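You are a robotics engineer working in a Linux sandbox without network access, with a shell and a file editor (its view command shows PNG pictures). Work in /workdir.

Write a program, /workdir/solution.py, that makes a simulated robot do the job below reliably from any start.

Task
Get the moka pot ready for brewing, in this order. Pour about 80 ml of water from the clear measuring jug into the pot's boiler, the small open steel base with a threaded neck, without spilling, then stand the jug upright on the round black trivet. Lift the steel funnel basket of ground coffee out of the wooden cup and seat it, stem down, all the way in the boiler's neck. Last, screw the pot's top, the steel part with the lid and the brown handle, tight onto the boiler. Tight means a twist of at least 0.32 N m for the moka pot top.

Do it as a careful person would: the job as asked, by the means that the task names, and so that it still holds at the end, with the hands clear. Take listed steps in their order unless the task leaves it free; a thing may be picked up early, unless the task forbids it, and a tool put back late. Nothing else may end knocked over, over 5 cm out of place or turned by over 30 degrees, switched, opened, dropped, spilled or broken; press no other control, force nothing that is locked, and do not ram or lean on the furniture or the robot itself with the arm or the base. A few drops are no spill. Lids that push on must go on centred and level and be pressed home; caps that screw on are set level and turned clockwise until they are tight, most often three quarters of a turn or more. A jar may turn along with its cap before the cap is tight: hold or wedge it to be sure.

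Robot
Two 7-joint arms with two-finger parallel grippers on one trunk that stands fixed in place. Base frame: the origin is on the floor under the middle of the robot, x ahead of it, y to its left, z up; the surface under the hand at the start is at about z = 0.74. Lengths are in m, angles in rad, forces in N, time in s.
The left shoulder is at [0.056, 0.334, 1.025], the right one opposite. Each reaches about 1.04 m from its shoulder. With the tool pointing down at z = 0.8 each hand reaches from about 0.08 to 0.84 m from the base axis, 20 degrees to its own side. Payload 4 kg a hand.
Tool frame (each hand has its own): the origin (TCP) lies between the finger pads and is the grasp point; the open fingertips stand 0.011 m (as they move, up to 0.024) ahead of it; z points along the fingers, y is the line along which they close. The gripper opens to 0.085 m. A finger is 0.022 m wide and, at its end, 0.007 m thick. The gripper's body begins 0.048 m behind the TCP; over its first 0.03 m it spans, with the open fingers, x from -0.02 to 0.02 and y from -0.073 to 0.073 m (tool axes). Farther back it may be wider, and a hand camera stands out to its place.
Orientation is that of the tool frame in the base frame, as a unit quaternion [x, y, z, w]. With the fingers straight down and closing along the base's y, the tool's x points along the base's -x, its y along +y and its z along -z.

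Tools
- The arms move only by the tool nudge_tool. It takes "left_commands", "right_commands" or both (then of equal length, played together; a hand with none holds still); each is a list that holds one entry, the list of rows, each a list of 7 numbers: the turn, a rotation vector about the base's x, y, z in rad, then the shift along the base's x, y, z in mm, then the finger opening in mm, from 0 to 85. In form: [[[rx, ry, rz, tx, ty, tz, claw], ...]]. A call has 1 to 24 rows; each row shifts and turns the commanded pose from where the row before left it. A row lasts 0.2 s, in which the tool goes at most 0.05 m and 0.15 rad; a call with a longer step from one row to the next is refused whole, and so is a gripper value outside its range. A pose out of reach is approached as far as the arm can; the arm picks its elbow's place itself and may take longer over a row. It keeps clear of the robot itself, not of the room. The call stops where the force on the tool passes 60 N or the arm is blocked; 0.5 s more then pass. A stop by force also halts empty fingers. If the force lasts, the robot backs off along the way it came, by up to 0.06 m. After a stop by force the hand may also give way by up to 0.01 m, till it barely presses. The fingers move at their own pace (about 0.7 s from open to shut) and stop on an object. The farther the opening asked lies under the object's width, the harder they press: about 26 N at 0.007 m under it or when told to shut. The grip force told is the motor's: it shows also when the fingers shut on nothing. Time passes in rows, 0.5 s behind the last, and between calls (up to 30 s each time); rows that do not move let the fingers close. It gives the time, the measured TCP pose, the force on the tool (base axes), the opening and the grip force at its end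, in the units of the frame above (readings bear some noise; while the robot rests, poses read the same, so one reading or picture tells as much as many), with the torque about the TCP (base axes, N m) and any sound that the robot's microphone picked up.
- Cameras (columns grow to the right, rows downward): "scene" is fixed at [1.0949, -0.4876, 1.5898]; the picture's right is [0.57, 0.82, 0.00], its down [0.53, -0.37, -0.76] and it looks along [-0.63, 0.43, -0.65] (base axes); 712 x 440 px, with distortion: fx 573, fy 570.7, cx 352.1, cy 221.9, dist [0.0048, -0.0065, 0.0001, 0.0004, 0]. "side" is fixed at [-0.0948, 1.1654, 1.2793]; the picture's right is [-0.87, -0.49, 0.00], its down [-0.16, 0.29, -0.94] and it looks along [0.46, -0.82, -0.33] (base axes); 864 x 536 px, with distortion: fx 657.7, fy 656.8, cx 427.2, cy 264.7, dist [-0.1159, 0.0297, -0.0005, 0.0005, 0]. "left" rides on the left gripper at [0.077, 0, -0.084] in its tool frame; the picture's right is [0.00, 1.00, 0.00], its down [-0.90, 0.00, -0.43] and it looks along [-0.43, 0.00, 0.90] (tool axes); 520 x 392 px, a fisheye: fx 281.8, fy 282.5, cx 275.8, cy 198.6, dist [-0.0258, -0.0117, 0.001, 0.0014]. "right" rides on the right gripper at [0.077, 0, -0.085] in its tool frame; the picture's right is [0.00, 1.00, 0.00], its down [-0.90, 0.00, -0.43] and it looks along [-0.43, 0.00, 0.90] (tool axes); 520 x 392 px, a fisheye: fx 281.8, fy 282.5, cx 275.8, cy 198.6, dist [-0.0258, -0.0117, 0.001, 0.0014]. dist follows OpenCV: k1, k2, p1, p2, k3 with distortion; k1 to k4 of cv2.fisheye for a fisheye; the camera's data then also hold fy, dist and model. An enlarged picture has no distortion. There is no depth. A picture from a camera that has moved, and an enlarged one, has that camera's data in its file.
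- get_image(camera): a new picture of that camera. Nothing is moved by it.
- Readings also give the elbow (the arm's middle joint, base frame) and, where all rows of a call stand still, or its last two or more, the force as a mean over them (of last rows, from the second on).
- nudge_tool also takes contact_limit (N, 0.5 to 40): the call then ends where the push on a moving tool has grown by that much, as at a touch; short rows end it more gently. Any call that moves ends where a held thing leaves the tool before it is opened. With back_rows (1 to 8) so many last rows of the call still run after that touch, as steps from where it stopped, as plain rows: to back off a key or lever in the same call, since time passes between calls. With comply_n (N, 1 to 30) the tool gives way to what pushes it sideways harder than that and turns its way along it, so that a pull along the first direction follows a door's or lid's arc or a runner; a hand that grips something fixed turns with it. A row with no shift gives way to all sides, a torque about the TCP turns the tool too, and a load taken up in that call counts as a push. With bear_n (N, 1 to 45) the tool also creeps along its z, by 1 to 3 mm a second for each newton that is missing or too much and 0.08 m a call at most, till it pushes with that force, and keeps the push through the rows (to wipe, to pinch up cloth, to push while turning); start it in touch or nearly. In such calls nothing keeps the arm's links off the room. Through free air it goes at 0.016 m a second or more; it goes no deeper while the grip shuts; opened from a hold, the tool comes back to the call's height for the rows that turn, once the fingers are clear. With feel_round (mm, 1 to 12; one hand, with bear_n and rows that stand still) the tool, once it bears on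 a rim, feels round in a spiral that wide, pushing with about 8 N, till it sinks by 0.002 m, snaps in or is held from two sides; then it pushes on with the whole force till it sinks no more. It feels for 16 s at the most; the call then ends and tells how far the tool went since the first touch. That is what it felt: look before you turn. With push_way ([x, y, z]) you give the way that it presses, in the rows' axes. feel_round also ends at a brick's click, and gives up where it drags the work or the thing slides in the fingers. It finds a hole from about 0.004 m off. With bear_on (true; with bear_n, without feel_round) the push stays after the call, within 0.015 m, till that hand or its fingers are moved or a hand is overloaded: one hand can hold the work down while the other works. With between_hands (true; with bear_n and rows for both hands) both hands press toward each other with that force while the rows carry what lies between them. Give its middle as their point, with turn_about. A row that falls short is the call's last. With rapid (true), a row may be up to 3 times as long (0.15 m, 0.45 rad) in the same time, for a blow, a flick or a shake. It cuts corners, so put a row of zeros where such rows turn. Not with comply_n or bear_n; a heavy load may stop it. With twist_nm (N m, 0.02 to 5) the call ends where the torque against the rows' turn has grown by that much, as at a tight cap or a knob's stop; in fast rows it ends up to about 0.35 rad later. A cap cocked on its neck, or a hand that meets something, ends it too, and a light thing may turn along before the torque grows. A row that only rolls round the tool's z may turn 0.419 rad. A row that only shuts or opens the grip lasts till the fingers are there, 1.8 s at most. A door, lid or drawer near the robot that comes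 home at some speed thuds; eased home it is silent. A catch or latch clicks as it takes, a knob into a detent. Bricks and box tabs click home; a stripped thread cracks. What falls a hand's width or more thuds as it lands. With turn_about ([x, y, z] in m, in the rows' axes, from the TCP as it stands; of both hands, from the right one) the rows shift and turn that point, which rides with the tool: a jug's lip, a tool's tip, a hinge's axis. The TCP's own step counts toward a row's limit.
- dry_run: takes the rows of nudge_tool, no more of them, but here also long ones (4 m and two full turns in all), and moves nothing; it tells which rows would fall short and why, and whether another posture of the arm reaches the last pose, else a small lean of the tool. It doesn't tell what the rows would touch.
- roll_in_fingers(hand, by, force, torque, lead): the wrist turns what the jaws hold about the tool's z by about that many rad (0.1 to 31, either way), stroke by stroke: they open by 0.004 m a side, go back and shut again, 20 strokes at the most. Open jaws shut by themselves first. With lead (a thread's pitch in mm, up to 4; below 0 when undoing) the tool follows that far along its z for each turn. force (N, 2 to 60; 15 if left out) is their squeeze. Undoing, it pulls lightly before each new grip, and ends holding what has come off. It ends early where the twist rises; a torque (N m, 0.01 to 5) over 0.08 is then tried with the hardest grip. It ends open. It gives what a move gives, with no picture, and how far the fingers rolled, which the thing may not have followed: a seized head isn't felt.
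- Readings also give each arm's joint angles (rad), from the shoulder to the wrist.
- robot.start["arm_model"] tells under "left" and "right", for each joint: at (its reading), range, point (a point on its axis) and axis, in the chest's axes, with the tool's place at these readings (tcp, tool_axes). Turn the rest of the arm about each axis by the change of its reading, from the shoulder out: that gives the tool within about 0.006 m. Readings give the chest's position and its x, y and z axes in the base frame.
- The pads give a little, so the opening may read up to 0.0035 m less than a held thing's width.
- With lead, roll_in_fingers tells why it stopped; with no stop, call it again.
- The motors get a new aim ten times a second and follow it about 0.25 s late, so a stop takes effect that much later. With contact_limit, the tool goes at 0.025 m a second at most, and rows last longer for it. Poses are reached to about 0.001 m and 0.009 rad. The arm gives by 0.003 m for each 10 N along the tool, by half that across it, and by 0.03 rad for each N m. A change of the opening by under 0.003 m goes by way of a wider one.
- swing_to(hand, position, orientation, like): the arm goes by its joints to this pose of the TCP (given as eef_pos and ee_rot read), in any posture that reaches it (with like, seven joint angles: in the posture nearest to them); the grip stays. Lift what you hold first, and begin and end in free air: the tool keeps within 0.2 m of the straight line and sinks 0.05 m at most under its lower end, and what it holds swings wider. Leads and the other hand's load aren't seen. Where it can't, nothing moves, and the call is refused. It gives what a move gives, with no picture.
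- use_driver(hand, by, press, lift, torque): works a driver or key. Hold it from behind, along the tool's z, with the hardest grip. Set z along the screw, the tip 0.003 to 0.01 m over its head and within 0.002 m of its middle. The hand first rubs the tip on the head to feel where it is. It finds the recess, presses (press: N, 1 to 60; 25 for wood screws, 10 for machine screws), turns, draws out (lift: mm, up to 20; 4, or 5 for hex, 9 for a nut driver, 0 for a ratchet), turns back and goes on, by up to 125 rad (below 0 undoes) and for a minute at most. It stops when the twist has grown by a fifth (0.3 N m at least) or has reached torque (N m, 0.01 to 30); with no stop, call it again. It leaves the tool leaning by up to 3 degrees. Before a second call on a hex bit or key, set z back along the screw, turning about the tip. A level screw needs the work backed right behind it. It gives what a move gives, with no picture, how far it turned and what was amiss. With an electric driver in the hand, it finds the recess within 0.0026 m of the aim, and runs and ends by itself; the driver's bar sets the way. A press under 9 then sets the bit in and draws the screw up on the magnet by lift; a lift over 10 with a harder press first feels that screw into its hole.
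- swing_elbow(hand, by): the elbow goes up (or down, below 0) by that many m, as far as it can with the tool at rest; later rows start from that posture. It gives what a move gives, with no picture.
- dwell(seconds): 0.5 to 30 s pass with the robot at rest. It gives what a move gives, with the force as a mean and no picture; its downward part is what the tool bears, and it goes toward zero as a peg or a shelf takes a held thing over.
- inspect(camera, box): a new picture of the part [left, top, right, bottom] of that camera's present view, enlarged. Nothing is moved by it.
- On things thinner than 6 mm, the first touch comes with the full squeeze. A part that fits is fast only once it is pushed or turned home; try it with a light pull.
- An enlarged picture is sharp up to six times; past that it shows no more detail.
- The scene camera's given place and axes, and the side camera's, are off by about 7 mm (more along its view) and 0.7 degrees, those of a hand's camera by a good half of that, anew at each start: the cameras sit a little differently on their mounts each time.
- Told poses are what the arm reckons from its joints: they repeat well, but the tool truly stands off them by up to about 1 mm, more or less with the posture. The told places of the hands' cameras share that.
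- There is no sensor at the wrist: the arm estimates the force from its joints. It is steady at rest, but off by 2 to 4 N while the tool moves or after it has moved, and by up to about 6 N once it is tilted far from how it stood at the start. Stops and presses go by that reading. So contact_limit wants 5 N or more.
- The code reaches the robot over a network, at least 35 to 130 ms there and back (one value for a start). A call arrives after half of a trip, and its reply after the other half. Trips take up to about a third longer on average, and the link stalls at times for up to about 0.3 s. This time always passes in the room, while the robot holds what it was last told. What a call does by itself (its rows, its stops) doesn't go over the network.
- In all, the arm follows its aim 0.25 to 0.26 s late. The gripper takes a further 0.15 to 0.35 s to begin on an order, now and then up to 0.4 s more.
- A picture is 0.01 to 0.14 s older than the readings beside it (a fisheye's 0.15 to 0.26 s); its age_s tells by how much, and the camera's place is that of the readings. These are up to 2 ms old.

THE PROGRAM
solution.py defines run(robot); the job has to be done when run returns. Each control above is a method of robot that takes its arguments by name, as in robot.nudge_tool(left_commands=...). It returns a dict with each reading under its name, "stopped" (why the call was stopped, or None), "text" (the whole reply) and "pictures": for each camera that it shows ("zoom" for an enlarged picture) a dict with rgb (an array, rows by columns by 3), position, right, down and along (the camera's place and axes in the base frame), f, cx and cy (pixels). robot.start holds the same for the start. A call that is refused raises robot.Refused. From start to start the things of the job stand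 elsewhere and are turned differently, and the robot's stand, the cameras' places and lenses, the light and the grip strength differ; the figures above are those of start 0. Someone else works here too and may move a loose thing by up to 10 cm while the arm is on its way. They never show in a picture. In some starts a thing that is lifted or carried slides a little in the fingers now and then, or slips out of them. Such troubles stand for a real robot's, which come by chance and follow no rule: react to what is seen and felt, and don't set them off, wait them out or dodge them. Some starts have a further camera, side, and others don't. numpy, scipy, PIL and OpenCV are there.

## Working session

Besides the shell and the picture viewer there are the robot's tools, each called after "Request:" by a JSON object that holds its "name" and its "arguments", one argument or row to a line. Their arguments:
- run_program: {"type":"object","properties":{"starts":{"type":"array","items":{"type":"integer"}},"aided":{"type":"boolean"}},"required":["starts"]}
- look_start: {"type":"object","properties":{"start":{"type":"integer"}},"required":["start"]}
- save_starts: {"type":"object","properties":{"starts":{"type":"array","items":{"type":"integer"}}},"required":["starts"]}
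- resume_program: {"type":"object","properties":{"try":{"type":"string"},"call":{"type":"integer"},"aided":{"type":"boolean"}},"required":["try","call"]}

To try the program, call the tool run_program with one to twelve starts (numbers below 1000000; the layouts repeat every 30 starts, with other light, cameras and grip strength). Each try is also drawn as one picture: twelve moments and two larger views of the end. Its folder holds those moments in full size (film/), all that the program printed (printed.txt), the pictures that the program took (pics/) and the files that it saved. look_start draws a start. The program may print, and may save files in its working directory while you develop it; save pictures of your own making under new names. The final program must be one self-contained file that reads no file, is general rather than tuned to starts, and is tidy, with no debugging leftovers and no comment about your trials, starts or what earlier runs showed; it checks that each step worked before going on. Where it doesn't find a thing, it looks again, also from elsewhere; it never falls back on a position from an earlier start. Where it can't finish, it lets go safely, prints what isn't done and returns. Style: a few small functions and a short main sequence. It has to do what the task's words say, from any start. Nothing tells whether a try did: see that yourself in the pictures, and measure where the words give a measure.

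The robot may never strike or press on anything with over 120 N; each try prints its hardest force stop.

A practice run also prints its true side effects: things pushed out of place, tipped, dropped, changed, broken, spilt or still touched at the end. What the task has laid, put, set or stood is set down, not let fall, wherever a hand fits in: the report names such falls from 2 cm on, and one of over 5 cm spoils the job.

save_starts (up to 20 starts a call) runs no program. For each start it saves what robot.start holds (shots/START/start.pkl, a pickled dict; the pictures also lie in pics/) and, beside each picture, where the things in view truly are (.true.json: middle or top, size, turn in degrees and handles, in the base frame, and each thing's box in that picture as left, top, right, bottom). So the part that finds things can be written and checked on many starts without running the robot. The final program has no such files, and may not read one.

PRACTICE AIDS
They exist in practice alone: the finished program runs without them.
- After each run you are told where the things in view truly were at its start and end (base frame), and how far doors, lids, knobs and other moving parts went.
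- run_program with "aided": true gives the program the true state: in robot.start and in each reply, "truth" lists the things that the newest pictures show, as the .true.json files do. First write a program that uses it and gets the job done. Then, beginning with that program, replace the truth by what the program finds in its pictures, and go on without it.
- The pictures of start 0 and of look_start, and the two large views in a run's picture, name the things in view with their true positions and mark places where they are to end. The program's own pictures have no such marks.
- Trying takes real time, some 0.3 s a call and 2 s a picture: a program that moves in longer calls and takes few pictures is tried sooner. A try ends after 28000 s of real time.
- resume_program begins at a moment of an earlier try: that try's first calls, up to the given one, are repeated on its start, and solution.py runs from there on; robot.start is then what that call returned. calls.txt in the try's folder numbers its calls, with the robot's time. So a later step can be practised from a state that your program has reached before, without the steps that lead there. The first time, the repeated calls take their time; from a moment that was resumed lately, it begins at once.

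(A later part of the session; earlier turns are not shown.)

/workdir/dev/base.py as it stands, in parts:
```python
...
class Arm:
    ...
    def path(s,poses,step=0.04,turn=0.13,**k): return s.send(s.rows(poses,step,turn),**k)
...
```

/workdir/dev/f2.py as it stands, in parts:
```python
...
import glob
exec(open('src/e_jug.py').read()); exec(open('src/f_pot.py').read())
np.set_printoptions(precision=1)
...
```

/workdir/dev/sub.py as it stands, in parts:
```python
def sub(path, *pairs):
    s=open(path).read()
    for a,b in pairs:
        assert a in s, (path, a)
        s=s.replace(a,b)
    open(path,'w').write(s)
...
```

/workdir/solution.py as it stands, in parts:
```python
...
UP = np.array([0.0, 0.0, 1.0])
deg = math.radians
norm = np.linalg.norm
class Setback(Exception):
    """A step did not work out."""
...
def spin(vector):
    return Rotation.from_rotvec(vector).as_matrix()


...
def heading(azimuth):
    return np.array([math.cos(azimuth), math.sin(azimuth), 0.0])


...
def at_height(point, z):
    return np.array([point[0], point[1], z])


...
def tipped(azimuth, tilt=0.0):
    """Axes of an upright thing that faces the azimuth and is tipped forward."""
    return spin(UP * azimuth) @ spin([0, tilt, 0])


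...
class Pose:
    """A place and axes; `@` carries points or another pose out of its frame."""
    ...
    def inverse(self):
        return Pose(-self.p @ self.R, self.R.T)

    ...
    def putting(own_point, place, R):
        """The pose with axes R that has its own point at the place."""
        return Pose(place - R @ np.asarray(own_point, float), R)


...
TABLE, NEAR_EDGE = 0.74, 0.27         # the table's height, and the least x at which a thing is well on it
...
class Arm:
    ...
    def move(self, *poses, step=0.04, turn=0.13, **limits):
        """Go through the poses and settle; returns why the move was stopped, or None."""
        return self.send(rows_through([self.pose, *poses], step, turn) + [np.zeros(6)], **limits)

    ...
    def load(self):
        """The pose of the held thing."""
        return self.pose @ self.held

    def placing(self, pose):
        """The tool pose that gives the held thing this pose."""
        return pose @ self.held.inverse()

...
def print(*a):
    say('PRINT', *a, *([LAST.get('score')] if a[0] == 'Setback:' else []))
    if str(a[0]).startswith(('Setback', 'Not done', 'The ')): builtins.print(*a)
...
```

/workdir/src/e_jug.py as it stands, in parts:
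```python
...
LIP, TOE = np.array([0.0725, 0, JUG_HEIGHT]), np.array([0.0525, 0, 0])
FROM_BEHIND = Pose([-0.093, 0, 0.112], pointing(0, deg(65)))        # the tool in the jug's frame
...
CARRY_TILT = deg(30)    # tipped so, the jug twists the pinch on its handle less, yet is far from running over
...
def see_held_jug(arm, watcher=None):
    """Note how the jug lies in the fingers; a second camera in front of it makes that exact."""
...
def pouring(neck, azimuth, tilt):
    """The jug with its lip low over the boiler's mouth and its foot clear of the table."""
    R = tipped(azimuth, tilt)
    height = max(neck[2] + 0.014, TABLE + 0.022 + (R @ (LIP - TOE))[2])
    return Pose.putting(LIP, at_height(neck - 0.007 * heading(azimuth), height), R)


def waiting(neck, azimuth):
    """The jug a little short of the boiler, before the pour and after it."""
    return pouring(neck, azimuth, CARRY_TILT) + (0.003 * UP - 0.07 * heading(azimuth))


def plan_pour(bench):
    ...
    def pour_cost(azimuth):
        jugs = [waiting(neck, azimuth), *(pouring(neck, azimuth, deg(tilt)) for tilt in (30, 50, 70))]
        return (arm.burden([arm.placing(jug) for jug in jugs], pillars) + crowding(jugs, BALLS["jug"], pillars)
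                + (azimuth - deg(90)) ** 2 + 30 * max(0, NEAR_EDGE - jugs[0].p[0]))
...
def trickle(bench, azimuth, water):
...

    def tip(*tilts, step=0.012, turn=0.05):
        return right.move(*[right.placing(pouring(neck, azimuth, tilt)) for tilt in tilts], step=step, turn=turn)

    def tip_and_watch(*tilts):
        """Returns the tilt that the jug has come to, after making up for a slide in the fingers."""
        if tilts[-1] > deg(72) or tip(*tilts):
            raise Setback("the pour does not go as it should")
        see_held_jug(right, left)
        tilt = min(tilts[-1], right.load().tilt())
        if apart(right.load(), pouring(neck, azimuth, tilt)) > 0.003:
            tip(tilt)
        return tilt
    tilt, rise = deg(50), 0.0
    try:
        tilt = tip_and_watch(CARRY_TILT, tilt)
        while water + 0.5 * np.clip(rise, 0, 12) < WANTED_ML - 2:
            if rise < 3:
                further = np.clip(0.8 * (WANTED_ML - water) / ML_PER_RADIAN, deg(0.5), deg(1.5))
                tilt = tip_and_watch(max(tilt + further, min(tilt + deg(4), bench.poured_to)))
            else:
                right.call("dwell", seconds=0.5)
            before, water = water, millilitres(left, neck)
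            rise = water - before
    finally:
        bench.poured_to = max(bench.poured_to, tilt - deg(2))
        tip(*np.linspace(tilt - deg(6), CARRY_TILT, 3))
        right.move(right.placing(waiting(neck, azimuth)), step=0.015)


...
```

```bash
cd /workdir && python - <<'EOF'
import sys; sys.path.insert(0,'dev')
from sub import sub
sub('src/e_jug.py',
('''    """The jug with its lip low over the boiler's mouth and its foot clear of the table."""
    R = tipped(azimuth, tilt)
    height = max(neck[2] + 0.014, TABLE + 0.022 + (R @ (LIP - TOE))[2])
    return Pose.putting(LIP, at_height(neck - 0.007 * heading(azimuth), height), R)
''','''    """The jug with its foot clear of the table, and its lip low over the boiler's mouth or where a sag brings it there."""
    R, ahead = tipped(azimuth, tilt), 0.11 * max(0, deg(59) - tilt) - 0.007
    height = max(neck[2] + 0.014, TABLE + 0.022 + (R @ (LIP - TOE))[2])
    return Pose.putting(LIP, at_height(neck + ahead * heading(azimuth), height), R)
'''),
("(0.003 * UP - 0.07 * heading(azimuth))","(0.003 * UP - 0.12 * heading(azimuth))"),
("for tilt in (30, 50, 70)","for tilt in (42, 56, 70)"),
('''    def tip(*tilts, step=0.012, turn=0.05):
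        return right.move(*[right.placing(pouring(neck, azimuth, tilt)) for tilt in tilts], step=step, turn=turn)

    def tip_and_watch(*tilts):
        """Returns the tilt that the jug has come to, after making up for a slide in the fingers."""
        if tilts[-1] > deg(72) or tip(*tilts):
            raise Setback("the pour does not go as it should")
        see_held_jug(right, left)
        tilt = min(tilts[-1], right.load().tilt())
''','''    def tip(*tilts):
        return right.move(*[right.placing(pouring(neck, azimuth, tilt)) for tilt in tilts], step=0.012, turn=0.05)

    def tip_and_watch(tilt):
        """Returns the tilt that the jug has come to, after making up for a slide in the fingers."""
        if tilt > deg(72) or tip(tilt):
            raise Setback("the pour does not go as it should")
        see_held_jug(right, left)
        tilt = min(tilt, right.load().tilt())
'''),
('''    tilt, rise = deg(50), 0.0
    try:
        tilt = tip_and_watch(CARRY_TILT, tilt)
''','''    tilt, rise = deg(48), 0.0
    try:
        tip_and_watch(deg(42))
        tilt = tip_and_watch(tilt)
'''),
("        tip(*np.linspace(tilt - deg(6), CARRY_TILT, 3))\n","        tip(max(tilt - deg(6), deg(48)), deg(48))\n"),
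)
sub('src/e_jug.py',('''    """The jug with its foot clear of the table, and its lip low over the boiler's mouth or where a sag brings it there."""''','''    """The jug clear of the table, its lip low over the boiler's mouth or where a sag would bring it there."""'''))
EOF
cat > /tmp/cl.py <<'EOF'
import sys; sys.path.insert(0,'dev'); from plans import *
neck=np.array([0,0,0.8015]); 
prof=np.array([[0.0525+(0.0595-0.0525)*z/0.145+(0.013*max(0,(z-0.115)/0.03)**2),0,z] for z in np.linspace(0,0.145,30)])
def clear(j):
    p=j@prof; b=np.array([[-0.028,0.8015],[-0.037,0.786],[-0.047,0.775],[0.028,0.8015]])
    return (norm(p[:,None,[0,2]]-b[None],axis=2).min()*1000).round(), (p[0,2]-0.74).round(3), (j@LIP).round(3), (j@FROM_BEHIND.p).round(3)
for t in (42,48,52,56,59,62,66,70): print(t,clear(pouring(neck,0,deg(t))))
a=waiting(neck,0)@FROM_BEHIND; b=pouring(neck,0,deg(42))@FROM_BEHIND
for u in np.linspace(0,1,6):
    h=Pose(a.p*(1-u)+b.p*u, spin(u*Rotation.from_matrix(b.R@a.R.T).as_rotvec())@a.R); print('way',u,clear(h@FROM_BEHIND.inverse()))
EOF
python /tmp/cl.py; grep -n "def _stale" -B3 -A22 runs/052_start322/solution.py
```

```text
42 (np.float64(14.0), np.float64(0.022), array([0.026, 0.   , 0.856]), array([-0.119,  0.   ,  0.943]))
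48 (np.float64(19.0), np.float64(0.022), array([0.014, 0.   , 0.844]), array([-0.121,  0.   ,  0.945]))
52 (np.float64(21.0), np.float64(0.022), array([0.006, 0.   , 0.836]), array([-0.121,  0.   ,  0.946]))
56 (np.float64(20.0), np.float64(0.022), array([-0.001,  0.   ,  0.827]), array([-0.121,  0.   ,  0.945]))
59 (np.float64(19.0), np.float64(0.022), array([-0.007,  0.   ,  0.82 ]), array([-0.121,  0.   ,  0.944]))
62 (np.float64(16.0), np.float64(0.025), array([-0.007,  0.   ,  0.816]), array([-0.114,  0.   ,  0.946]))
66 (np.float64(17.0), np.float64(0.035), array([-0.007,  0.   ,  0.816]), array([-0.104,  0.   ,  0.953]))
70 (np.float64(19.0), np.float64(0.045), array([-0.007,  0.   ,  0.816]), array([-0.095,  0.   ,  0.96 ]))
way 0.0 (np.float64(90.0), np.float64(0.025), array([-0.071,  0.   ,  0.881]), array([-0.231,  0.   ,  0.935]))
way 0.2 (np.float64(74.0), np.float64(0.024), array([-0.051,  0.   ,  0.875]), array([-0.209,  0.   ,  0.936]))
way 0.4 (np.float64(58.0), np.float64(0.023), array([-0.032,  0.   ,  0.871]), array([-0.186,  0.   ,  0.938]))
way 0.6000000000000001 (np.float64(42.0), np.float64(0.022), array([-0.012,  0.   ,  0.866]), array([-0.164,  0.   ,  0.939]))
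way 0.8 (np.float64(27.0), np.float64(0.022), array([0.007, 0.   , 0.861]), array([-0.142,  0.   ,  0.941]))
way 1.0 (np.float64(14.0), np.float64(0.022), array([0.026, 0.   , 0.856]), array([-0.119,  0.   ,  0.943]))
1491-    finally:
1492-        say('spent', LAST.get('spent'), 'cpu', time.process_time())
1493-        pickle.dump(DATA, open('data.pkl', 'wb'))
1494:def _stale(b, arm, name, *a):
1495-    if 'rng' not in LAST:
1496-        LAST['rng'] = np.random.default_rng(int(abs(b.robot.start['pictures']['scene']['position'][0]) * 1e6))
1497-        LAST['todo'] = list(LAST['rng'].choice(['jug', 'funnel', 'top', 'boiler0', 'boiler1', 'boiler2'], 2, replace=False))
1498-    key = name + ({'jug': '0', 'funnel': '1', 'top': '2'}.get(b.right.holding or b.left.holding, '') if name == 'boiler' else '')
1499-    if key in LAST['todo']:
1500-        LAST['todo'].remove(key); shift = LAST['rng'].uniform(0.04, 0.1) * heading(LAST['rng'].uniform(0, math.tau))
1501-        b.places[name] = b.places[name] + shift; say('INJECT', key, mm(shift))
1502-spy(Bench, 'close_in', lambda *a: None, _stale)
```

```bash
cd /workdir && sed -i 's/tip_and_watch(deg(42))/tip_and_watch(deg(44))/; s/for tilt in (42, 56, 70)/for tilt in (44, 56, 70)/; s/tilt, rise = deg(48), 0.0/tilt, rise = deg(49), 0.0/; s/tip(max(tilt - deg(6), deg(48)), deg(48))/tip(max(tilt - deg(6), deg(49)), deg(49))/' src/e_jug.py && sed -n '1494,1502p' runs/052_start322/solution.py > dev/inject.py && dev/with.sh < dev/inject.py; awk 'length > 120' src/[a-f]*.py; python /tmp/pj.py 65 30; python dev/plans2.py jug | cut -c1-200
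```

```text
65.0 30.0 turned 24.0
   pick [0.94 0.93 0.92 0.92 0.92 0.91 0.91 0.91]
   pour [0.85 0.83 0.79 0.79 0.79 0.79 0.77 0.76]
   stand [0.81 0.78 0.73 0.72 0.68 0.67 0.66 0.66]
   hover [0.82 0.79 0.73 0.71 0.71 0.68 0.68 0.68]
   tilt [22. 22. 22. 22. 26. 26. 26. 30.] az [75. 80. 90. 90. 95. 95.]
 0 az  80 0.6 pour  80 lift 0.00 bow  0.00 L 0.39 gap  50/104 s 0.73 | stand  60 lift 0.03 bow -0.25 L 0.51 gap  20/141 s 0.73 tilt 22 1s
1 no trivet
 2 az 110 0.5 pour  85 lift 0.00 bow  0.00 L 0.08 gap  37/ 63 s 0.73 | stand 130 lift 0.03 bow  0.00 L 0.28 gap  22/ 63 s 0.64 tilt 30 0s
 3 az 120 1.0 pour  90 lift 0.00 bow  0.00 L 0.21 gap  45/ 70 s 0.85 | stand 100 lift 0.05 bow  0.12 L 0.54 gap  22/ 70 s 0.66 tilt 30 0s
 4 az 120 0.9 pour  95 lift 0.00 bow  0.00 L 0.05 gap  74/ 96 s 0.80 | stand 100 lift 0.03 bow -0.25 L 0.66 gap  22/105 s 0.73 tilt 30 0s
 5 az  60 0.8 pour  80 lift 0.00 bow  0.00 L 0.35 gap  33/ 77 s 0.80 | stand  75 lift 0.03 bow  0.12 L 0.73 gap  21/ 77 s 0.80 tilt 26 0s
 6 az  80 0.7 pour  90 lift 0.00 bow  0.00 L 0.15 gap  74/182 s 0.80 | stand  85 lift 0.05 bow  0.25 L 0.63 gap  22/165 s 0.79 tilt 30 1s
7 no trivet
 8 az 120 0.8 pour  90 lift 0.00 bow  0.00 L 0.08 gap  69/115 s 0.81 | stand  95 lift 0.08 bow  0.00 L 0.68 gap  22/176 s 0.80 tilt 30 1s
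 9 az 120 0.8 pour  90 lift 0.00 bow  0.00 L 0.04 gap  64/126 s 0.80 | stand  90 lift 0.03 bow -0.25 L 0.54 gap  22/ 98 s 0.76 tilt 30 0s
10 no trivet
11 az 120 0.7 pour  95 lift 0.00 bow  0.00 L 0.06 gap  74/112 s 0.77 | stand  70 lift 0.03 bow -0.12 L 0.63 gap  20/143 s 0.71 tilt 22 1s
12 az  80 0.5 pour  90 lift 0.00 bow  0.00 L 0.28 gap  74/151 s 0.74 | stand  65 lift 0.03 bow -0.25 L 0.61 gap  22/136 s 0.70 tilt 30 0s
13 az  70 0.5 pour  90 lift 0.00 bow  0.00 L 0.28 gap  74/164 s 0.74 | stand 110 lift 0.03 bow -0.25 L 0.48 gap  22/ 88 s 0.72 tilt 30 1s
14 no trivet
15 az  70 0.7 pour  90 lift 0.00 bow  0.00 L 0.17 gap  74/214 s 0.79 | stand  90 lift 0.03 bow -0.25 L 0.63 gap  22/ 85 s 0.79 tilt 30 0s
16 az  90 0.6 pour  75 lift 0.00 bow  0.00 L 0.18 gap  33/ 79 s 0.75 | stand  55 lift 0.03 bow  0.25 L 0.69 gap  20/ 79 s 0.84 tilt 22 0s
17 no trivet
18 az 110 1.1 pour  90 lift 0.00 bow  0.00 L 0.03 gap  74/216 s 0.88 | stand  95 lift 0.03 bow -0.25 L 0.69 gap  22/ 90 s 0.85 tilt 30 0s
19 az  70 0.7 pour  90 lift 0.00 bow  0.00 L 0.23 gap  65/113 s 0.79 | stand  95 lift 0.05 bow  0.12 L 0.65 gap  22/113 s 0.76 tilt 30 0s
20 az 110 0.8 pour  90 lift 0.00 bow  0.00 L 0.05 gap  63/115 s 0.81 | stand  70 lift 0.05 bow  0.12 L 0.79 gap  22/115 s 0.78 tilt 30 0s
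21 az 120 1.0 pour  90 lift 0.00 bow  0.00 L 0.03 gap  74/151 s 0.87 | stand  85 lift 0.05 bow -0.12 L 0.72 gap  22/122 s 0.79 tilt 30 0s
22 az  90 0.9 pour  90 lift 0.00 bow  0.00 L 0.38 gap  74/143 s 0.83 | stand  65 lift 0.03 bow -0.25 L 0.59 gap  21/142 s 0.81 tilt 26 1s
23 az  80 0.6 pour  90 lift 0.00 bow  0.00 L 0.26 gap  74/152 s 0.76 | stand  70 lift 0.03 bow -0.25 L 0.63 gap  22/ 95 s 0.72 tilt 30 0s
24 az 120 0.8 pour  90 lift 0.00 bow  0.00 L 0.16 gap  74/ 88 s 0.81 | stand  55 lift 0.03 bow  0.25 L 0.49 gap  22/ 90 s 0.67 tilt 30 0s
25 az  80 0.8 pour  90 lift 0.00 bow  0.00 L 0.14 gap  52/129 s 0.81 | stand  85 lift 0.03 bow  0.25 L 0.58 gap  22/129 s 0.77 tilt 30 0s
26 az  90 0.8 pour  95 lift 0.00 bow  0.00 L 0.27 gap  74/126 s 0.80 | stand  75 lift 0.03 bow -0.12 L 0.64 gap  20/117 s 0.72 tilt 22 0s
27 az  90 0.7 pour  90 lift 0.00 bow  0.00 L 0.06 gap  74/216 s 0.79 | stand  90 lift 0.05 bow  0.25 L 0.68 gap  22/166 s 0.79 tilt 30 0s
28 az  80 0.7 pour  90 lift 0.00 bow  0.00 L 0.41 gap  54/ 87 s 0.79 | stand  70 lift 0.03 bow  0.25 L 0.57 gap  21/116 s 0.69 tilt 26 0s
29 no trivet
```

Request:
{"name": "run_program", "arguments": {
  "starts": [324,329,32,303,330,320,314,305,308,301,322,47],
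  "aided": true
}}

```text
start 324: the program ran to its end; ended at 364 s after 171 calls; force stops 0; side effects: water jug tipped; spilled 256 ml or g; something was spilt; picture: runs/054_start324/film.png
truly, at the start (base frame, m): measuring jug middle [0.36, -0.204, 0.812], turned 160.0 degrees; moka boiler middle [0.438, 0.153, 0.771], turned -120.0 degrees; trivet top [0.419, 0.334, 0.754], turned 131.0 degrees; coffee funnel basket middle [0.792, 0.104, 0.8], turned -33.0 degrees; moka boiler neck top [0.44, 0.156, 0.746], turned 7.0 degrees; moka pot lid middle [0.58, -0.15, 0.836], turned to -0.0 degrees (shut 0.0, open 112.0); moka pot top middle [0.58, -0.131, 0.787], turned -90.0 degrees; trivet middle [0.419, 0.334, 0.747], turned 131.0 degrees; jar lid middle [0.781, 0.208, 0.863], turned 8.0 degrees; coffee bean jar middle [0.781, 0.208, 0.805], turned 8.0 degrees; steel measuring spoon middle [0.587, -0.333, 0.743], turned 75.0 degrees
truly, at the end (base frame, m): measuring jug middle [0.458, -0.126, 0.801], turned -25.0 degrees; moka boiler middle [0.438, 0.153, 0.771], turned -120.0 degrees; trivet top [0.419, 0.334, 0.754], turned 131.0 degrees; coffee funnel basket middle [0.792, 0.104, 0.8], turned -33.0 degrees; moka boiler neck top [0.44, 0.156, 0.746], turned 7.0 degrees
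truly, parts that move: moka pot lid turns from 0 (shut) to 112 (open) degrees: -0 at the start, -0 to -0 on the way, -0 at the end; frother switch slides from 0 (shut) to 8 (open) mm: 0 at the start, 0 to 0 on the way, 0 at the end; frother whisk turns from 0 (shut) to 360 (open) degrees: -0 at the start, -0 to -0 on the way, -0 at the end
Setback: the jug has slipped out of the fingers
Setback: lost sight of the jug
Setback: could not find the jug
Setback: could not find the jug
Setback: could not find the jug
Not done: pouring the water, standing the jug on the trivet, seating the funnel in the boiler, screwing the top on

start 329: the program ran to its end; ended at 542 s after 358 calls; force stops 0; side effects: spilled 11 ml or g; something was spilt; picture: runs/054_start329/film.png
truly, at the start (base frame, m): measuring jug middle [0.434, -0.223, 0.812], turned 22.0 degrees; moka boiler middle [0.367, 0.195, 0.771], turned -160.0 degrees; trivet top [0.527, 0.509, 0.754], turned -99.0 degrees; coffee funnel basket middle [0.842, 0.154, 0.8], turned -33.0 degrees; moka boiler neck top [0.37, 0.196, 0.746], turned -34.0 degrees; moka pot lid middle [0.63, -0.1, 0.836], turned to -0.0 degrees (shut 0.0, open 112.0); trivet middle [0.527, 0.509, 0.747], turned -99.0 degrees; moka pot top middle [0.63, -0.081, 0.787], turned -90.0 degrees; jar lid middle [0.831, 0.258, 0.863], turned 8.0 degrees
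truly, at the end (base frame, m): measuring jug middle [0.519, 0.492, 0.827], turned -121.0 degrees; moka boiler middle [0.391, 0.213, 0.771], turned 44.0 degrees; trivet top [0.527, 0.509, 0.754], turned -99.0 degrees; coffee funnel basket middle [0.389, 0.21, 0.775], turned -156.0 degrees; moka boiler neck top [0.389, 0.211, 0.746], turned 171.0 degrees
truly, parts that move: moka pot lid turns from 0 (shut) to 112 (open) degrees: -0 at the start, -0 to -0 on the way, -0 at the end; frother switch slides from 0 (shut) to 8 (open) mm: 0 at the start, 0 to 0 on the way, 0 at the end; frother whisk turns from 0 (shut) to 360 (open) degrees: -0 at the start, -0 to -0 on the way, -0 at the end; mill crank turns from 0 (shut) to 360 (open) degrees: -0 at the start, -0 to -0 on the way, -0 at the end
The boiler holds about 77 ml of water.
Setback: lost sight of the boiler
Setback: the top does not go onto the boiler's neck
Setback: the top has slid far in the fingers
Setback: the top has slipped out of the fingers
The moka pot is ready.

start 32: the program ran to its end; ended at 598 s after 433 calls; force stops 0; side effects: none; picture: runs/054_start32/film.png
truly, at the start (base frame, m): measuring jug middle [0.444, -0.148, 0.812], turned -172.0 degrees; moka boiler middle [0.535, 0.122, 0.771], turned -100.0 degrees; trivet top [0.393, 0.114, 0.754], turned -93.0 degrees; coffee funnel basket middle [0.842, 0.104, 0.8], turned -33.0 degrees; moka boiler neck top [0.536, 0.125, 0.746], turned 26.0 degrees; moka pot lid middle [0.63, -0.15, 0.836], turned to -0.0 degrees (shut 0.0, open 112.0); moka pot top middle [0.63, -0.131, 0.787], turned -90.0 degrees; trivet middle [0.393, 0.114, 0.747], turned -93.0 degrees
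truly, at the end (base frame, m): measuring jug middle [0.393, 0.1, 0.827], turned -50.0 degrees; moka boiler middle [0.533, 0.121, 0.771], turned -100.0 degrees; trivet top [0.393, 0.114, 0.754], turned -93.0 degrees; coffee funnel basket middle [0.534, 0.124, 0.775], turned 2.0 degrees; moka boiler neck top [0.534, 0.124, 0.746], turned 27.0 degrees
truly, parts that move: moka pot lid turns from 0 (shut) to 112 (open) degrees: -0 at the start, -0 to 0.6 on the way, -0 at the end; frother switch slides from 0 (shut) to 8 (open) mm: 0 at the start, 0 to 0 on the way, 0 at the end; mill crank turns from 0 (shut) to 360 (open) degrees: -0 at the start, -0 to -0 on the way, -0 at the end
The boiler holds about 78 ml of water.
Setback: cannot make out the top in the hand
Setback: the top does not go onto the boiler's neck
Setback: the top does not go onto the boiler's neck
Setback: the top does not go onto the boiler's neck
Setback: the top does not go onto the boiler's neck
Setback: cannot make out the top in the hand
Setback: cannot make out the top in the hand
Setback: the top has slid far in the fingers
Not done: screwing the top on

start 303: the program ran to its end; ended at 487 s after 281 calls; force stops 0; side effects: spilled 11 ml or g; something was spilt; picture: runs/054_start303/film.png
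truly, at the start (base frame, m): measuring jug middle [0.355, -0.287, 0.812], turned -89.0 degrees; moka boiler middle [0.393, 0.151, 0.771], turned -171.0 degrees; trivet top [0.296, 0.363, 0.754], turned -95.0 degrees; coffee funnel basket middle [0.742, 0.154, 0.8], turned -33.0 degrees; moka boiler neck top [0.396, 0.152, 0.746], turned -45.0 degrees; moka pot lid middle [0.53, -0.1, 0.836], turned to -0.0 degrees (shut 0.0, open 112.0); moka pot top middle [0.53, -0.081, 0.787], turned -90.0 degrees; steel measuring spoon middle [0.537, -0.282, 0.743], turned 75.0 degrees; trivet middle [0.296, 0.363, 0.747], turned -95.0 degrees; tall tumbler middle [0.71, -0.26, 0.798], turned -90.0 degrees; jar lid middle [0.731, 0.258, 0.863], turned 8.0 degrees
truly, at the end (base frame, m): measuring jug middle [0.298, 0.346, 0.827], turned -80.0 degrees; moka boiler middle [0.393, 0.152, 0.771], turned -171.0 degrees; trivet top [0.296, 0.363, 0.754], turned -95.0 degrees; coffee funnel basket middle [0.399, 0.072, 0.759], turned 52.0 degrees; moka boiler neck top [0.396, 0.152, 0.746], turned -45.0 degrees
truly, parts that move: moka pot lid turns from 0 (shut) to 112 (open) degrees: -0 at the start, -0 to -0 on the way, -0 at the end; frother switch slides from 0 (shut) to 8 (open) mm: 0 at the start, 0 to 0 on the way, 0 at the end; frother whisk turns from 0 (shut) to 360 (open) degrees: -0 at the start, -0 to -0 on the way, -0 at the end; mill crank turns from 0 (shut) to 360 (open) degrees: -0 at the start, -0 to -0 on the way, -0 at the end
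The boiler holds about 85 ml of water.
Setback: the funnel has slipped out of the fingers
Setback: lost sight of the funnel
Setback: could not find the funnel
Setback: could not find the funnel
Setback: could not find the funnel
Not done: seating the funnel in the boiler, screwing the top on

start 330: the program ran to its end; ended at 464 s after 320 calls; force stops 0; side effects: none; picture: runs/054_start330/film.png
truly, at the start (base frame, m): measuring jug middle [0.476, -0.356, 0.812], turned -166.0 degrees; moka boiler middle [0.452, 0.239, 0.771], turned 167.0 degrees; trivet top [0.507, 0.438, 0.754], turned 145.0 degrees; coffee funnel basket middle [0.842, 0.104, 0.8], turned -33.0 degrees; moka boiler neck top [0.455, 0.238, 0.746], turned -66.0 degrees; moka pot lid middle [0.63, -0.15, 0.836], turned to -0.0 degrees (shut 0.0, open 112.0); moka pot top middle [0.63, -0.131, 0.787], turned -90.0 degrees; trivet middle [0.507, 0.438, 0.747], turned 145.0 degrees
truly, at the end (base frame, m): measuring jug middle [0.499, 0.424, 0.827], turned -120.0 degrees; moka boiler middle [0.461, 0.239, 0.771], turned 145.0 degrees; trivet top [0.507, 0.438, 0.754], turned 145.0 degrees; coffee funnel basket middle [0.464, 0.237, 0.775], turned -26.0 degrees; moka boiler neck top [0.464, 0.237, 0.746], turned -88.0 degrees
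truly, parts that move: moka pot lid turns from 0 (shut) to 112 (open) degrees: -0 at the start, -0 to -0 on the way, -0 at the end; frother switch slides from 0 (shut) to 8 (open) mm: 0 at the start, 0 to 0 on the way, 0 at the end; frother whisk turns from 0 (shut) to 360 (open) degrees: -0 at the start, -0 to -0 on the way, -0 at the end; mill crank turns from 0 (shut) to 360 (open) degrees: -0 at the start, -0 to -0 on the way, -0 at the end
The boiler holds about 83 ml of water.
Setback: the top has slid far in the fingers
The moka pot is ready.

start 320: the program ran to its end; ended at 552 s after 347 calls; force stops 0; side effects: spilled 11 ml or g; something was spilt; picture: runs/054_start320/film.png
truly, at the start (base frame, m): measuring jug middle [0.412, -0.278, 0.812], turned -10.0 degrees; moka boiler middle [0.417, -0.015, 0.771], turned -4.0 degrees; trivet top [0.35, 0.446, 0.754], turned -87.0 degrees; coffee funnel basket middle [0.792, 0.104, 0.8], turned -33.0 degrees; moka boiler neck top [0.414, -0.015, 0.746], turned 123.0 degrees; moka pot lid middle [0.58, -0.15, 0.836], turned to -0.0 degrees (shut 0.0, open 112.0); moka pot top middle [0.58, -0.131, 0.787], turned -90.0 degrees; steel measuring spoon middle [0.587, -0.333, 0.743], turned 75.0 degrees; trivet middle [0.35, 0.446, 0.747], turned -87.0 degrees; jar lid middle [0.781, 0.208, 0.863], turned 8.0 degrees
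truly, at the end (base frame, m): measuring jug middle [0.347, 0.43, 0.827], turned -110.0 degrees; moka boiler middle [0.428, -0.009, 0.771], turned -75.0 degrees; trivet top [0.35, 0.446, 0.754], turned -87.0 degrees; coffee funnel basket middle [0.427, -0.006, 0.775], turned -90.0 degrees; moka boiler neck top [0.427, -0.006, 0.746], turned 51.0 degrees
truly, parts that move: moka pot lid turns from 0 (shut) to 112 (open) degrees: -0 at the start, -0 to -0 on the way, -0 at the end; frother switch slides from 0 (shut) to 8 (open) mm: 0 at the start, 0 to 0 on the way, 0 at the end; frother whisk turns from 0 (shut) to 360 (open) degrees: -0 at the start, -0 to -0 on the way, -0 at the end; mill crank turns from 0 (shut) to 360 (open) degrees: -0 at the start, -0 to -0 on the way, -0 at the end
Setback: the jug has slid far in the fingers
The boiler holds about 77 ml of water.
Setback: the jug has slid far in the fingers
Setback: the jug does not come to stand
The moka pot is ready.

start 314: the program ran to its end; ended at 434 s after 302 calls; force stops 0; side effects: none; picture: runs/054_start314/film.png
truly, at the start (base frame, m): measuring jug middle [0.377, -0.282, 0.812], turned -65.0 degrees; moka boiler middle [0.39, 0.105, 0.771], turned -144.0 degrees; trivet top [0.335, 0.518, 0.754], turned -92.0 degrees; coffee funnel basket middle [0.792, 0.154, 0.8], turned -33.0 degrees; moka boiler neck top [0.393, 0.107, 0.746], turned -18.0 degrees; moka pot lid middle [0.58, -0.1, 0.836], turned to -0.0 degrees (shut 0.0, open 112.0); moka pot top middle [0.58, -0.081, 0.787], turned -90.0 degrees; trivet middle [0.335, 0.518, 0.747], turned -92.0 degrees; steel measuring spoon middle [0.587, -0.283, 0.743], turned 75.0 degrees; jar lid middle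 [0.781, 0.258, 0.863], turned 8.0 degrees
truly, at the end (base frame, m): measuring jug middle [0.333, 0.502, 0.827], turned -100.0 degrees; moka boiler middle [0.416, 0.109, 0.771], turned 141.0 degrees; trivet top [0.335, 0.518, 0.754], turned -92.0 degrees; coffee funnel basket middle [0.419, 0.106, 0.775], turned -78.0 degrees; moka boiler neck top [0.419, 0.107, 0.746], turned -92.0 degrees; trivet middle [0.335, 0.518, 0.747], turned -92.0 degrees
truly, parts that move: moka pot lid turns from 0 (shut) to 112 (open) degrees: -0 at the start, -0 to -0 on the way, -0 at the end; frother switch slides from 0 (shut) to 8 (open) mm: 0 at the start, 0 to 0 on the way, 0 at the end; frother whisk turns from 0 (shut) to 360 (open) degrees: -0 at the start, -0 to -0 on the way, -0 at the end; mill crank turns from 0 (shut) to 360 (open) degrees: -0 at the start, -0 to -0 on the way, -0 at the end
The boiler holds about 84 ml of water.
Setback: the top does not go onto the boiler's neck
The moka pot is ready.

start 305: the program ran to its end; ended at 449 s after 306 calls; force stops 0; side effects: none; picture: runs/054_start305/film.png
truly, at the start (base frame, m): measuring jug middle [0.32, -0.549, 0.812], turned 177.0 degrees; moka boiler middle [0.428, 0.003, 0.771], turned -12.0 degrees; trivet top [0.362, 0.47, 0.754], turned -165.0 degrees; coffee funnel basket middle [0.742, 0.054, 0.8], turned -33.0 degrees; moka boiler neck top [0.425, 0.004, 0.746], turned 114.0 degrees; moka pot lid middle [0.53, -0.2, 0.836], turned to -0.0 degrees (shut 0.0, open 112.0); moka pot top middle [0.53, -0.181, 0.787], turned -90.0 degrees; jar lid middle [0.731, 0.158, 0.863], turned 8.0 degrees; steel measuring spoon middle [0.537, -0.382, 0.743], turned 75.0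 degrees; coffee bean jar middle [0.731, 0.158, 0.805], turned 8.0 degrees
truly, at the end (base frame, m): measuring jug middle [0.358, 0.455, 0.827], turned -105.0 degrees; moka boiler middle [0.429, 0.005, 0.771], turned -64.0 degrees; trivet top [0.362, 0.47, 0.754], turned -165.0 degrees; coffee funnel basket middle [0.428, 0.008, 0.775], turned -69.0 degrees; moka boiler neck top [0.427, 0.008, 0.746], turned 63.0 degrees; frother switch middle [0.525, -0.61, 0.769], slid to 0.0 (shut 0.0, open 0.008); trivet middle [0.362, 0.47, 0.747], turned -165.0 degrees
truly, parts that move: moka pot lid turns from 0 (shut) to 112 (open) degrees: -0 at the start, -0 to -0 on the way, -0 at the end; frother switch slides from 0 (shut) to 8 (open) mm: 0 at the start, 0 to 0 on the way, 0 at the end; frother whisk turns from 0 (shut) to 360 (open) degrees: -0 at the start, -0 to -0 on the way, -0 at the end; mill crank turns from 0 (shut) to 360 (open) degrees: -0 at the start, -0 to -0 on the way, -0 at the end
The boiler holds about 84 ml of water.
Setback: lost sight of the funnel
Setback: lost sight of the boiler
The moka pot is ready.

start 308: the program ran to its end; ended at 391 s after 271 calls; force stops 0; side effects: none; picture: runs/054_start308/film.png
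truly, at the start (base frame, m): measuring jug middle [0.366, -0.209, 0.812], turned 141.0 degrees; moka boiler middle [0.307, -0.035, 0.771], turned -111.0 degrees; trivet top [0.352, 0.29, 0.754], turned 34.0 degrees; coffee funnel basket middle [0.742, 0.154, 0.8], turned -33.0 degrees; moka boiler neck top [0.308, -0.032, 0.746], turned 16.0 degrees; moka pot lid middle [0.53, -0.1, 0.836], turned to -0.0 degrees (shut 0.0, open 112.0); trivet middle [0.352, 0.29, 0.747], turned 34.0 degrees; moka pot top middle [0.53, -0.081, 0.787], turned -90.0 degrees; jar lid middle [0.731, 0.258, 0.863], turned 8.0 degrees; steel measuring spoon middle [0.537, -0.282, 0.743], turned 75.0 degrees; coffee bean jar middle [0.731, 0.258, 0.805], turned 8.0 degrees; tall tumbler middle [0.71, -0.26, 0.798], turned -90.0 degrees; wooden grounds cup middle [0.737, 0.151, 0.778], turned -70.0 degrees
truly, at the end (base frame, m): measuring jug middle [0.353, 0.274, 0.827], turned -86.0 degrees; moka boiler middle [0.31, -0.023, 0.771], turned 178.0 degrees; trivet top [0.352, 0.29, 0.754], turned 34.0 degrees; coffee funnel basket middle [0.314, -0.023, 0.775], turned -64.0 degrees; moka boiler neck top [0.313, -0.023, 0.746], turned -56.0 degrees
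truly, parts that move: moka pot lid turns from 0 (shut) to 112 (open) degrees: -0 at the start, -0 to -0 on the way, -0 at the end; frother switch slides from 0 (shut) to 8 (open) mm: 0 at the start, 0 to 0 on the way, 0 at the end; frother whisk turns from 0 (shut) to 360 (open) degrees: -0 at the start, -0 to -0 on the way, -0 at the end; mill crank turns from 0 (shut) to 360 (open) degrees: -0 at the start, -0 to -0 on the way, -0 at the end
The boiler holds about 86 ml of water.
The moka pot is ready.

start 301: the program ran to its end; ended at 401 s after 277 calls; force stops 0; side effects: none; picture: runs/054_start301/film.png
truly, at the start (base frame, m): measuring jug middle [0.395, -0.369, 0.812], turned -100.0 degrees; moka boiler middle [0.35, -0.203, 0.771], turned 118.0 degrees; trivet top [0.346, 0.363, 0.754], turned -147.0 degrees; coffee funnel basket middle [0.792, 0.054, 0.8], turned -33.0 degrees; moka boiler neck top [0.352, -0.206, 0.746], turned -116.0 degrees; steel measuring spoon middle [0.587, -0.383, 0.743], turned 75.0 degrees; moka pot lid middle [0.58, -0.2, 0.836], turned to -0.0 degrees (shut 0.0, open 112.0); teaspoon middle [0.645, -0.49, 0.747], turned -80.0 degrees; frother switch middle [0.575, -0.61, 0.769], slid to 0.0 (shut 0.0, open 0.008); battery milk frother middle [0.575, -0.599, 0.753], turned -90.0 degrees; espresso cup middle [0.73, -0.47, 0.768], turned -120.0 degrees; moka pot top middle [0.58, -0.181, 0.787], turned -90.0 degrees; tall tumbler middle [0.76, -0.36, 0.798], turned -90.0 degrees; steel milk jug middle [0.76, -0.6, 0.795], turned -130.0 degrees; frother whisk middle [0.575, -0.73, 0.753], turned to -0.0 degrees (shut 0.0, open 360.0); trivet middle [0.346, 0.363, 0.747], turned -147.0 degrees
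truly, at the end (base frame, m): measuring jug middle [0.353, 0.343, 0.827], turned -81.0 degrees; moka boiler middle [0.369, -0.215, 0.771], turned 48.0 degrees; trivet top [0.346, 0.363, 0.754], turned -147.0 degrees; coffee funnel basket middle [0.366, -0.218, 0.775], turned -87.0 degrees; moka boiler neck top [0.367, -0.218, 0.746], turned 175.0 degrees
truly, parts that move: moka pot lid turns from 0 (shut) to 112 (open) degrees: -0 at the start, -0 to -0 on the way, -0 at the end; frother switch slides from 0 (shut) to 8 (open) mm: 0 at the start, 0 to 0 on the way, 0 at the end; frother whisk turns from 0 (shut) to 360 (open) degrees: -0 at the start, -0 to -0 on the way, -0 at the end; mill crank turns from 0 (shut) to 360 (open) degrees: -0 at the start, -0 to -0 on the way, -0 at the end
The boiler holds about 84 ml of water.
The moka pot is ready.

start 322: the program ran to its end; ended at 458 s after 302 calls; force stops 0; side effects: moka boiler was pushed out of place; picture: runs/054_start322/film.png
truly, at the start (base frame, m): measuring jug middle [0.378, -0.39, 0.812], turned 44.0 degrees; moka boiler middle [0.345, 0.198, 0.771], turned 145.0 degrees; trivet top [0.442, 0.459, 0.754], turned -114.0 degrees; coffee funnel basket middle [0.792, 0.154, 0.8], turned -33.0 degrees; moka boiler neck top [0.348, 0.196, 0.746], turned -88.0 degrees; moka pot lid middle [0.58, -0.1, 0.836], turned to -0.0 degrees (shut 0.0, open 112.0); moka pot top middle [0.58, -0.081, 0.787], turned -90.0 degrees; trivet middle [0.442, 0.459, 0.747], turned -114.0 degrees; jar lid middle [0.781, 0.258, 0.863], turned 8.0 degrees; steel measuring spoon middle [0.587, -0.282, 0.743], turned 75.0 degrees
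truly, at the end (base frame, m): measuring jug middle [0.435, 0.448, 0.827], turned -115.0 degrees; moka boiler middle [0.325, 0.245, 0.771], turned 38.0 degrees; trivet top [0.442, 0.459, 0.754], turned -114.0 degrees; coffee funnel basket middle [0.322, 0.243, 0.775], turned -108.0 degrees; moka boiler neck top [0.322, 0.243, 0.746], turned 164.0 degrees
truly, parts that move: moka pot lid turns from 0 (shut) to 112 (open) degrees: -0 at the start, -0 to -0 on the way, -0 at the end; frother switch slides from 0 (shut) to 8 (open) mm: 0 at the start, 0 to 0 on the way, 0 at the end; frother whisk turns from 0 (shut) to 360 (open) degrees: -0 at the start, -0 to -0 on the way, -0 at the end; mill crank turns from 0 (shut) to 360 (open) degrees: -0 at the start, -0 to -0 on the way, -0 at the end
The boiler holds about 84 ml of water.
Setback: the funnel does not go into the boiler's neck
The moka pot is ready.

start 47: the program ran to its end; ended at 387 s after 262 calls; force stops 0; side effects: none; picture: runs/054_start47/film.png
truly, at the start (base frame, m): measuring jug middle [0.396, -0.262, 0.812], turned -7.0 degrees; moka boiler middle [0.435, -0.11, 0.771], turned -105.0 degrees; trivet top [0.436, 0.477, 0.754], turned 32.0 degrees; coffee funnel basket middle [0.792, 0.054, 0.8], turned -33.0 degrees; moka boiler neck top [0.436, -0.107, 0.746], turned 21.0 degrees; moka pot lid middle [0.58, -0.2, 0.836], turned to -0.0 degrees (shut 0.0, open 112.0); moka pot top middle [0.58, -0.181, 0.787], turned -90.0 degrees; jar lid middle [0.781, 0.158, 0.863], turned 8.0 degrees; steel measuring spoon middle [0.587, -0.383, 0.743], turned 75.0 degrees; coffee bean jar middle [0.781, 0.158, 0.805], turned 8.0 degrees; wooden grounds cup middle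 [0.787, 0.051, 0.778], turned -70.0 degrees
truly, at the end (base frame, m): measuring jug middle [0.43, 0.462, 0.827], turned -116.0 degrees; moka boiler middle [0.444, -0.102, 0.771], turned -175.0 degrees; trivet top [0.436, 0.477, 0.754], turned 32.0 degrees; coffee funnel basket middle [0.447, -0.102, 0.775], turned -85.0 degrees; moka boiler neck top [0.447, -0.102, 0.746], turned -48.0 degrees
truly, parts that move: moka pot lid turns from 0 (shut) to 112 (open) degrees: -0 at the start, -0 to -0 on the way, -0 at the end; frother switch slides from 0 (shut) to 8 (open) mm: 0 at the start, 0 to 0 on the way, 0 at the end; frother whisk turns from 0 (shut) to 360 (open) degrees: -0 at the start, -0 to -0 on the way, -0 at the end; mill crank turns from 0 (shut) to 360 (open) degrees: -0 at the start, -0 to -0 on the way, -0 at the end
The boiler holds about 82 ml of water.
The moka pot is ready.
```

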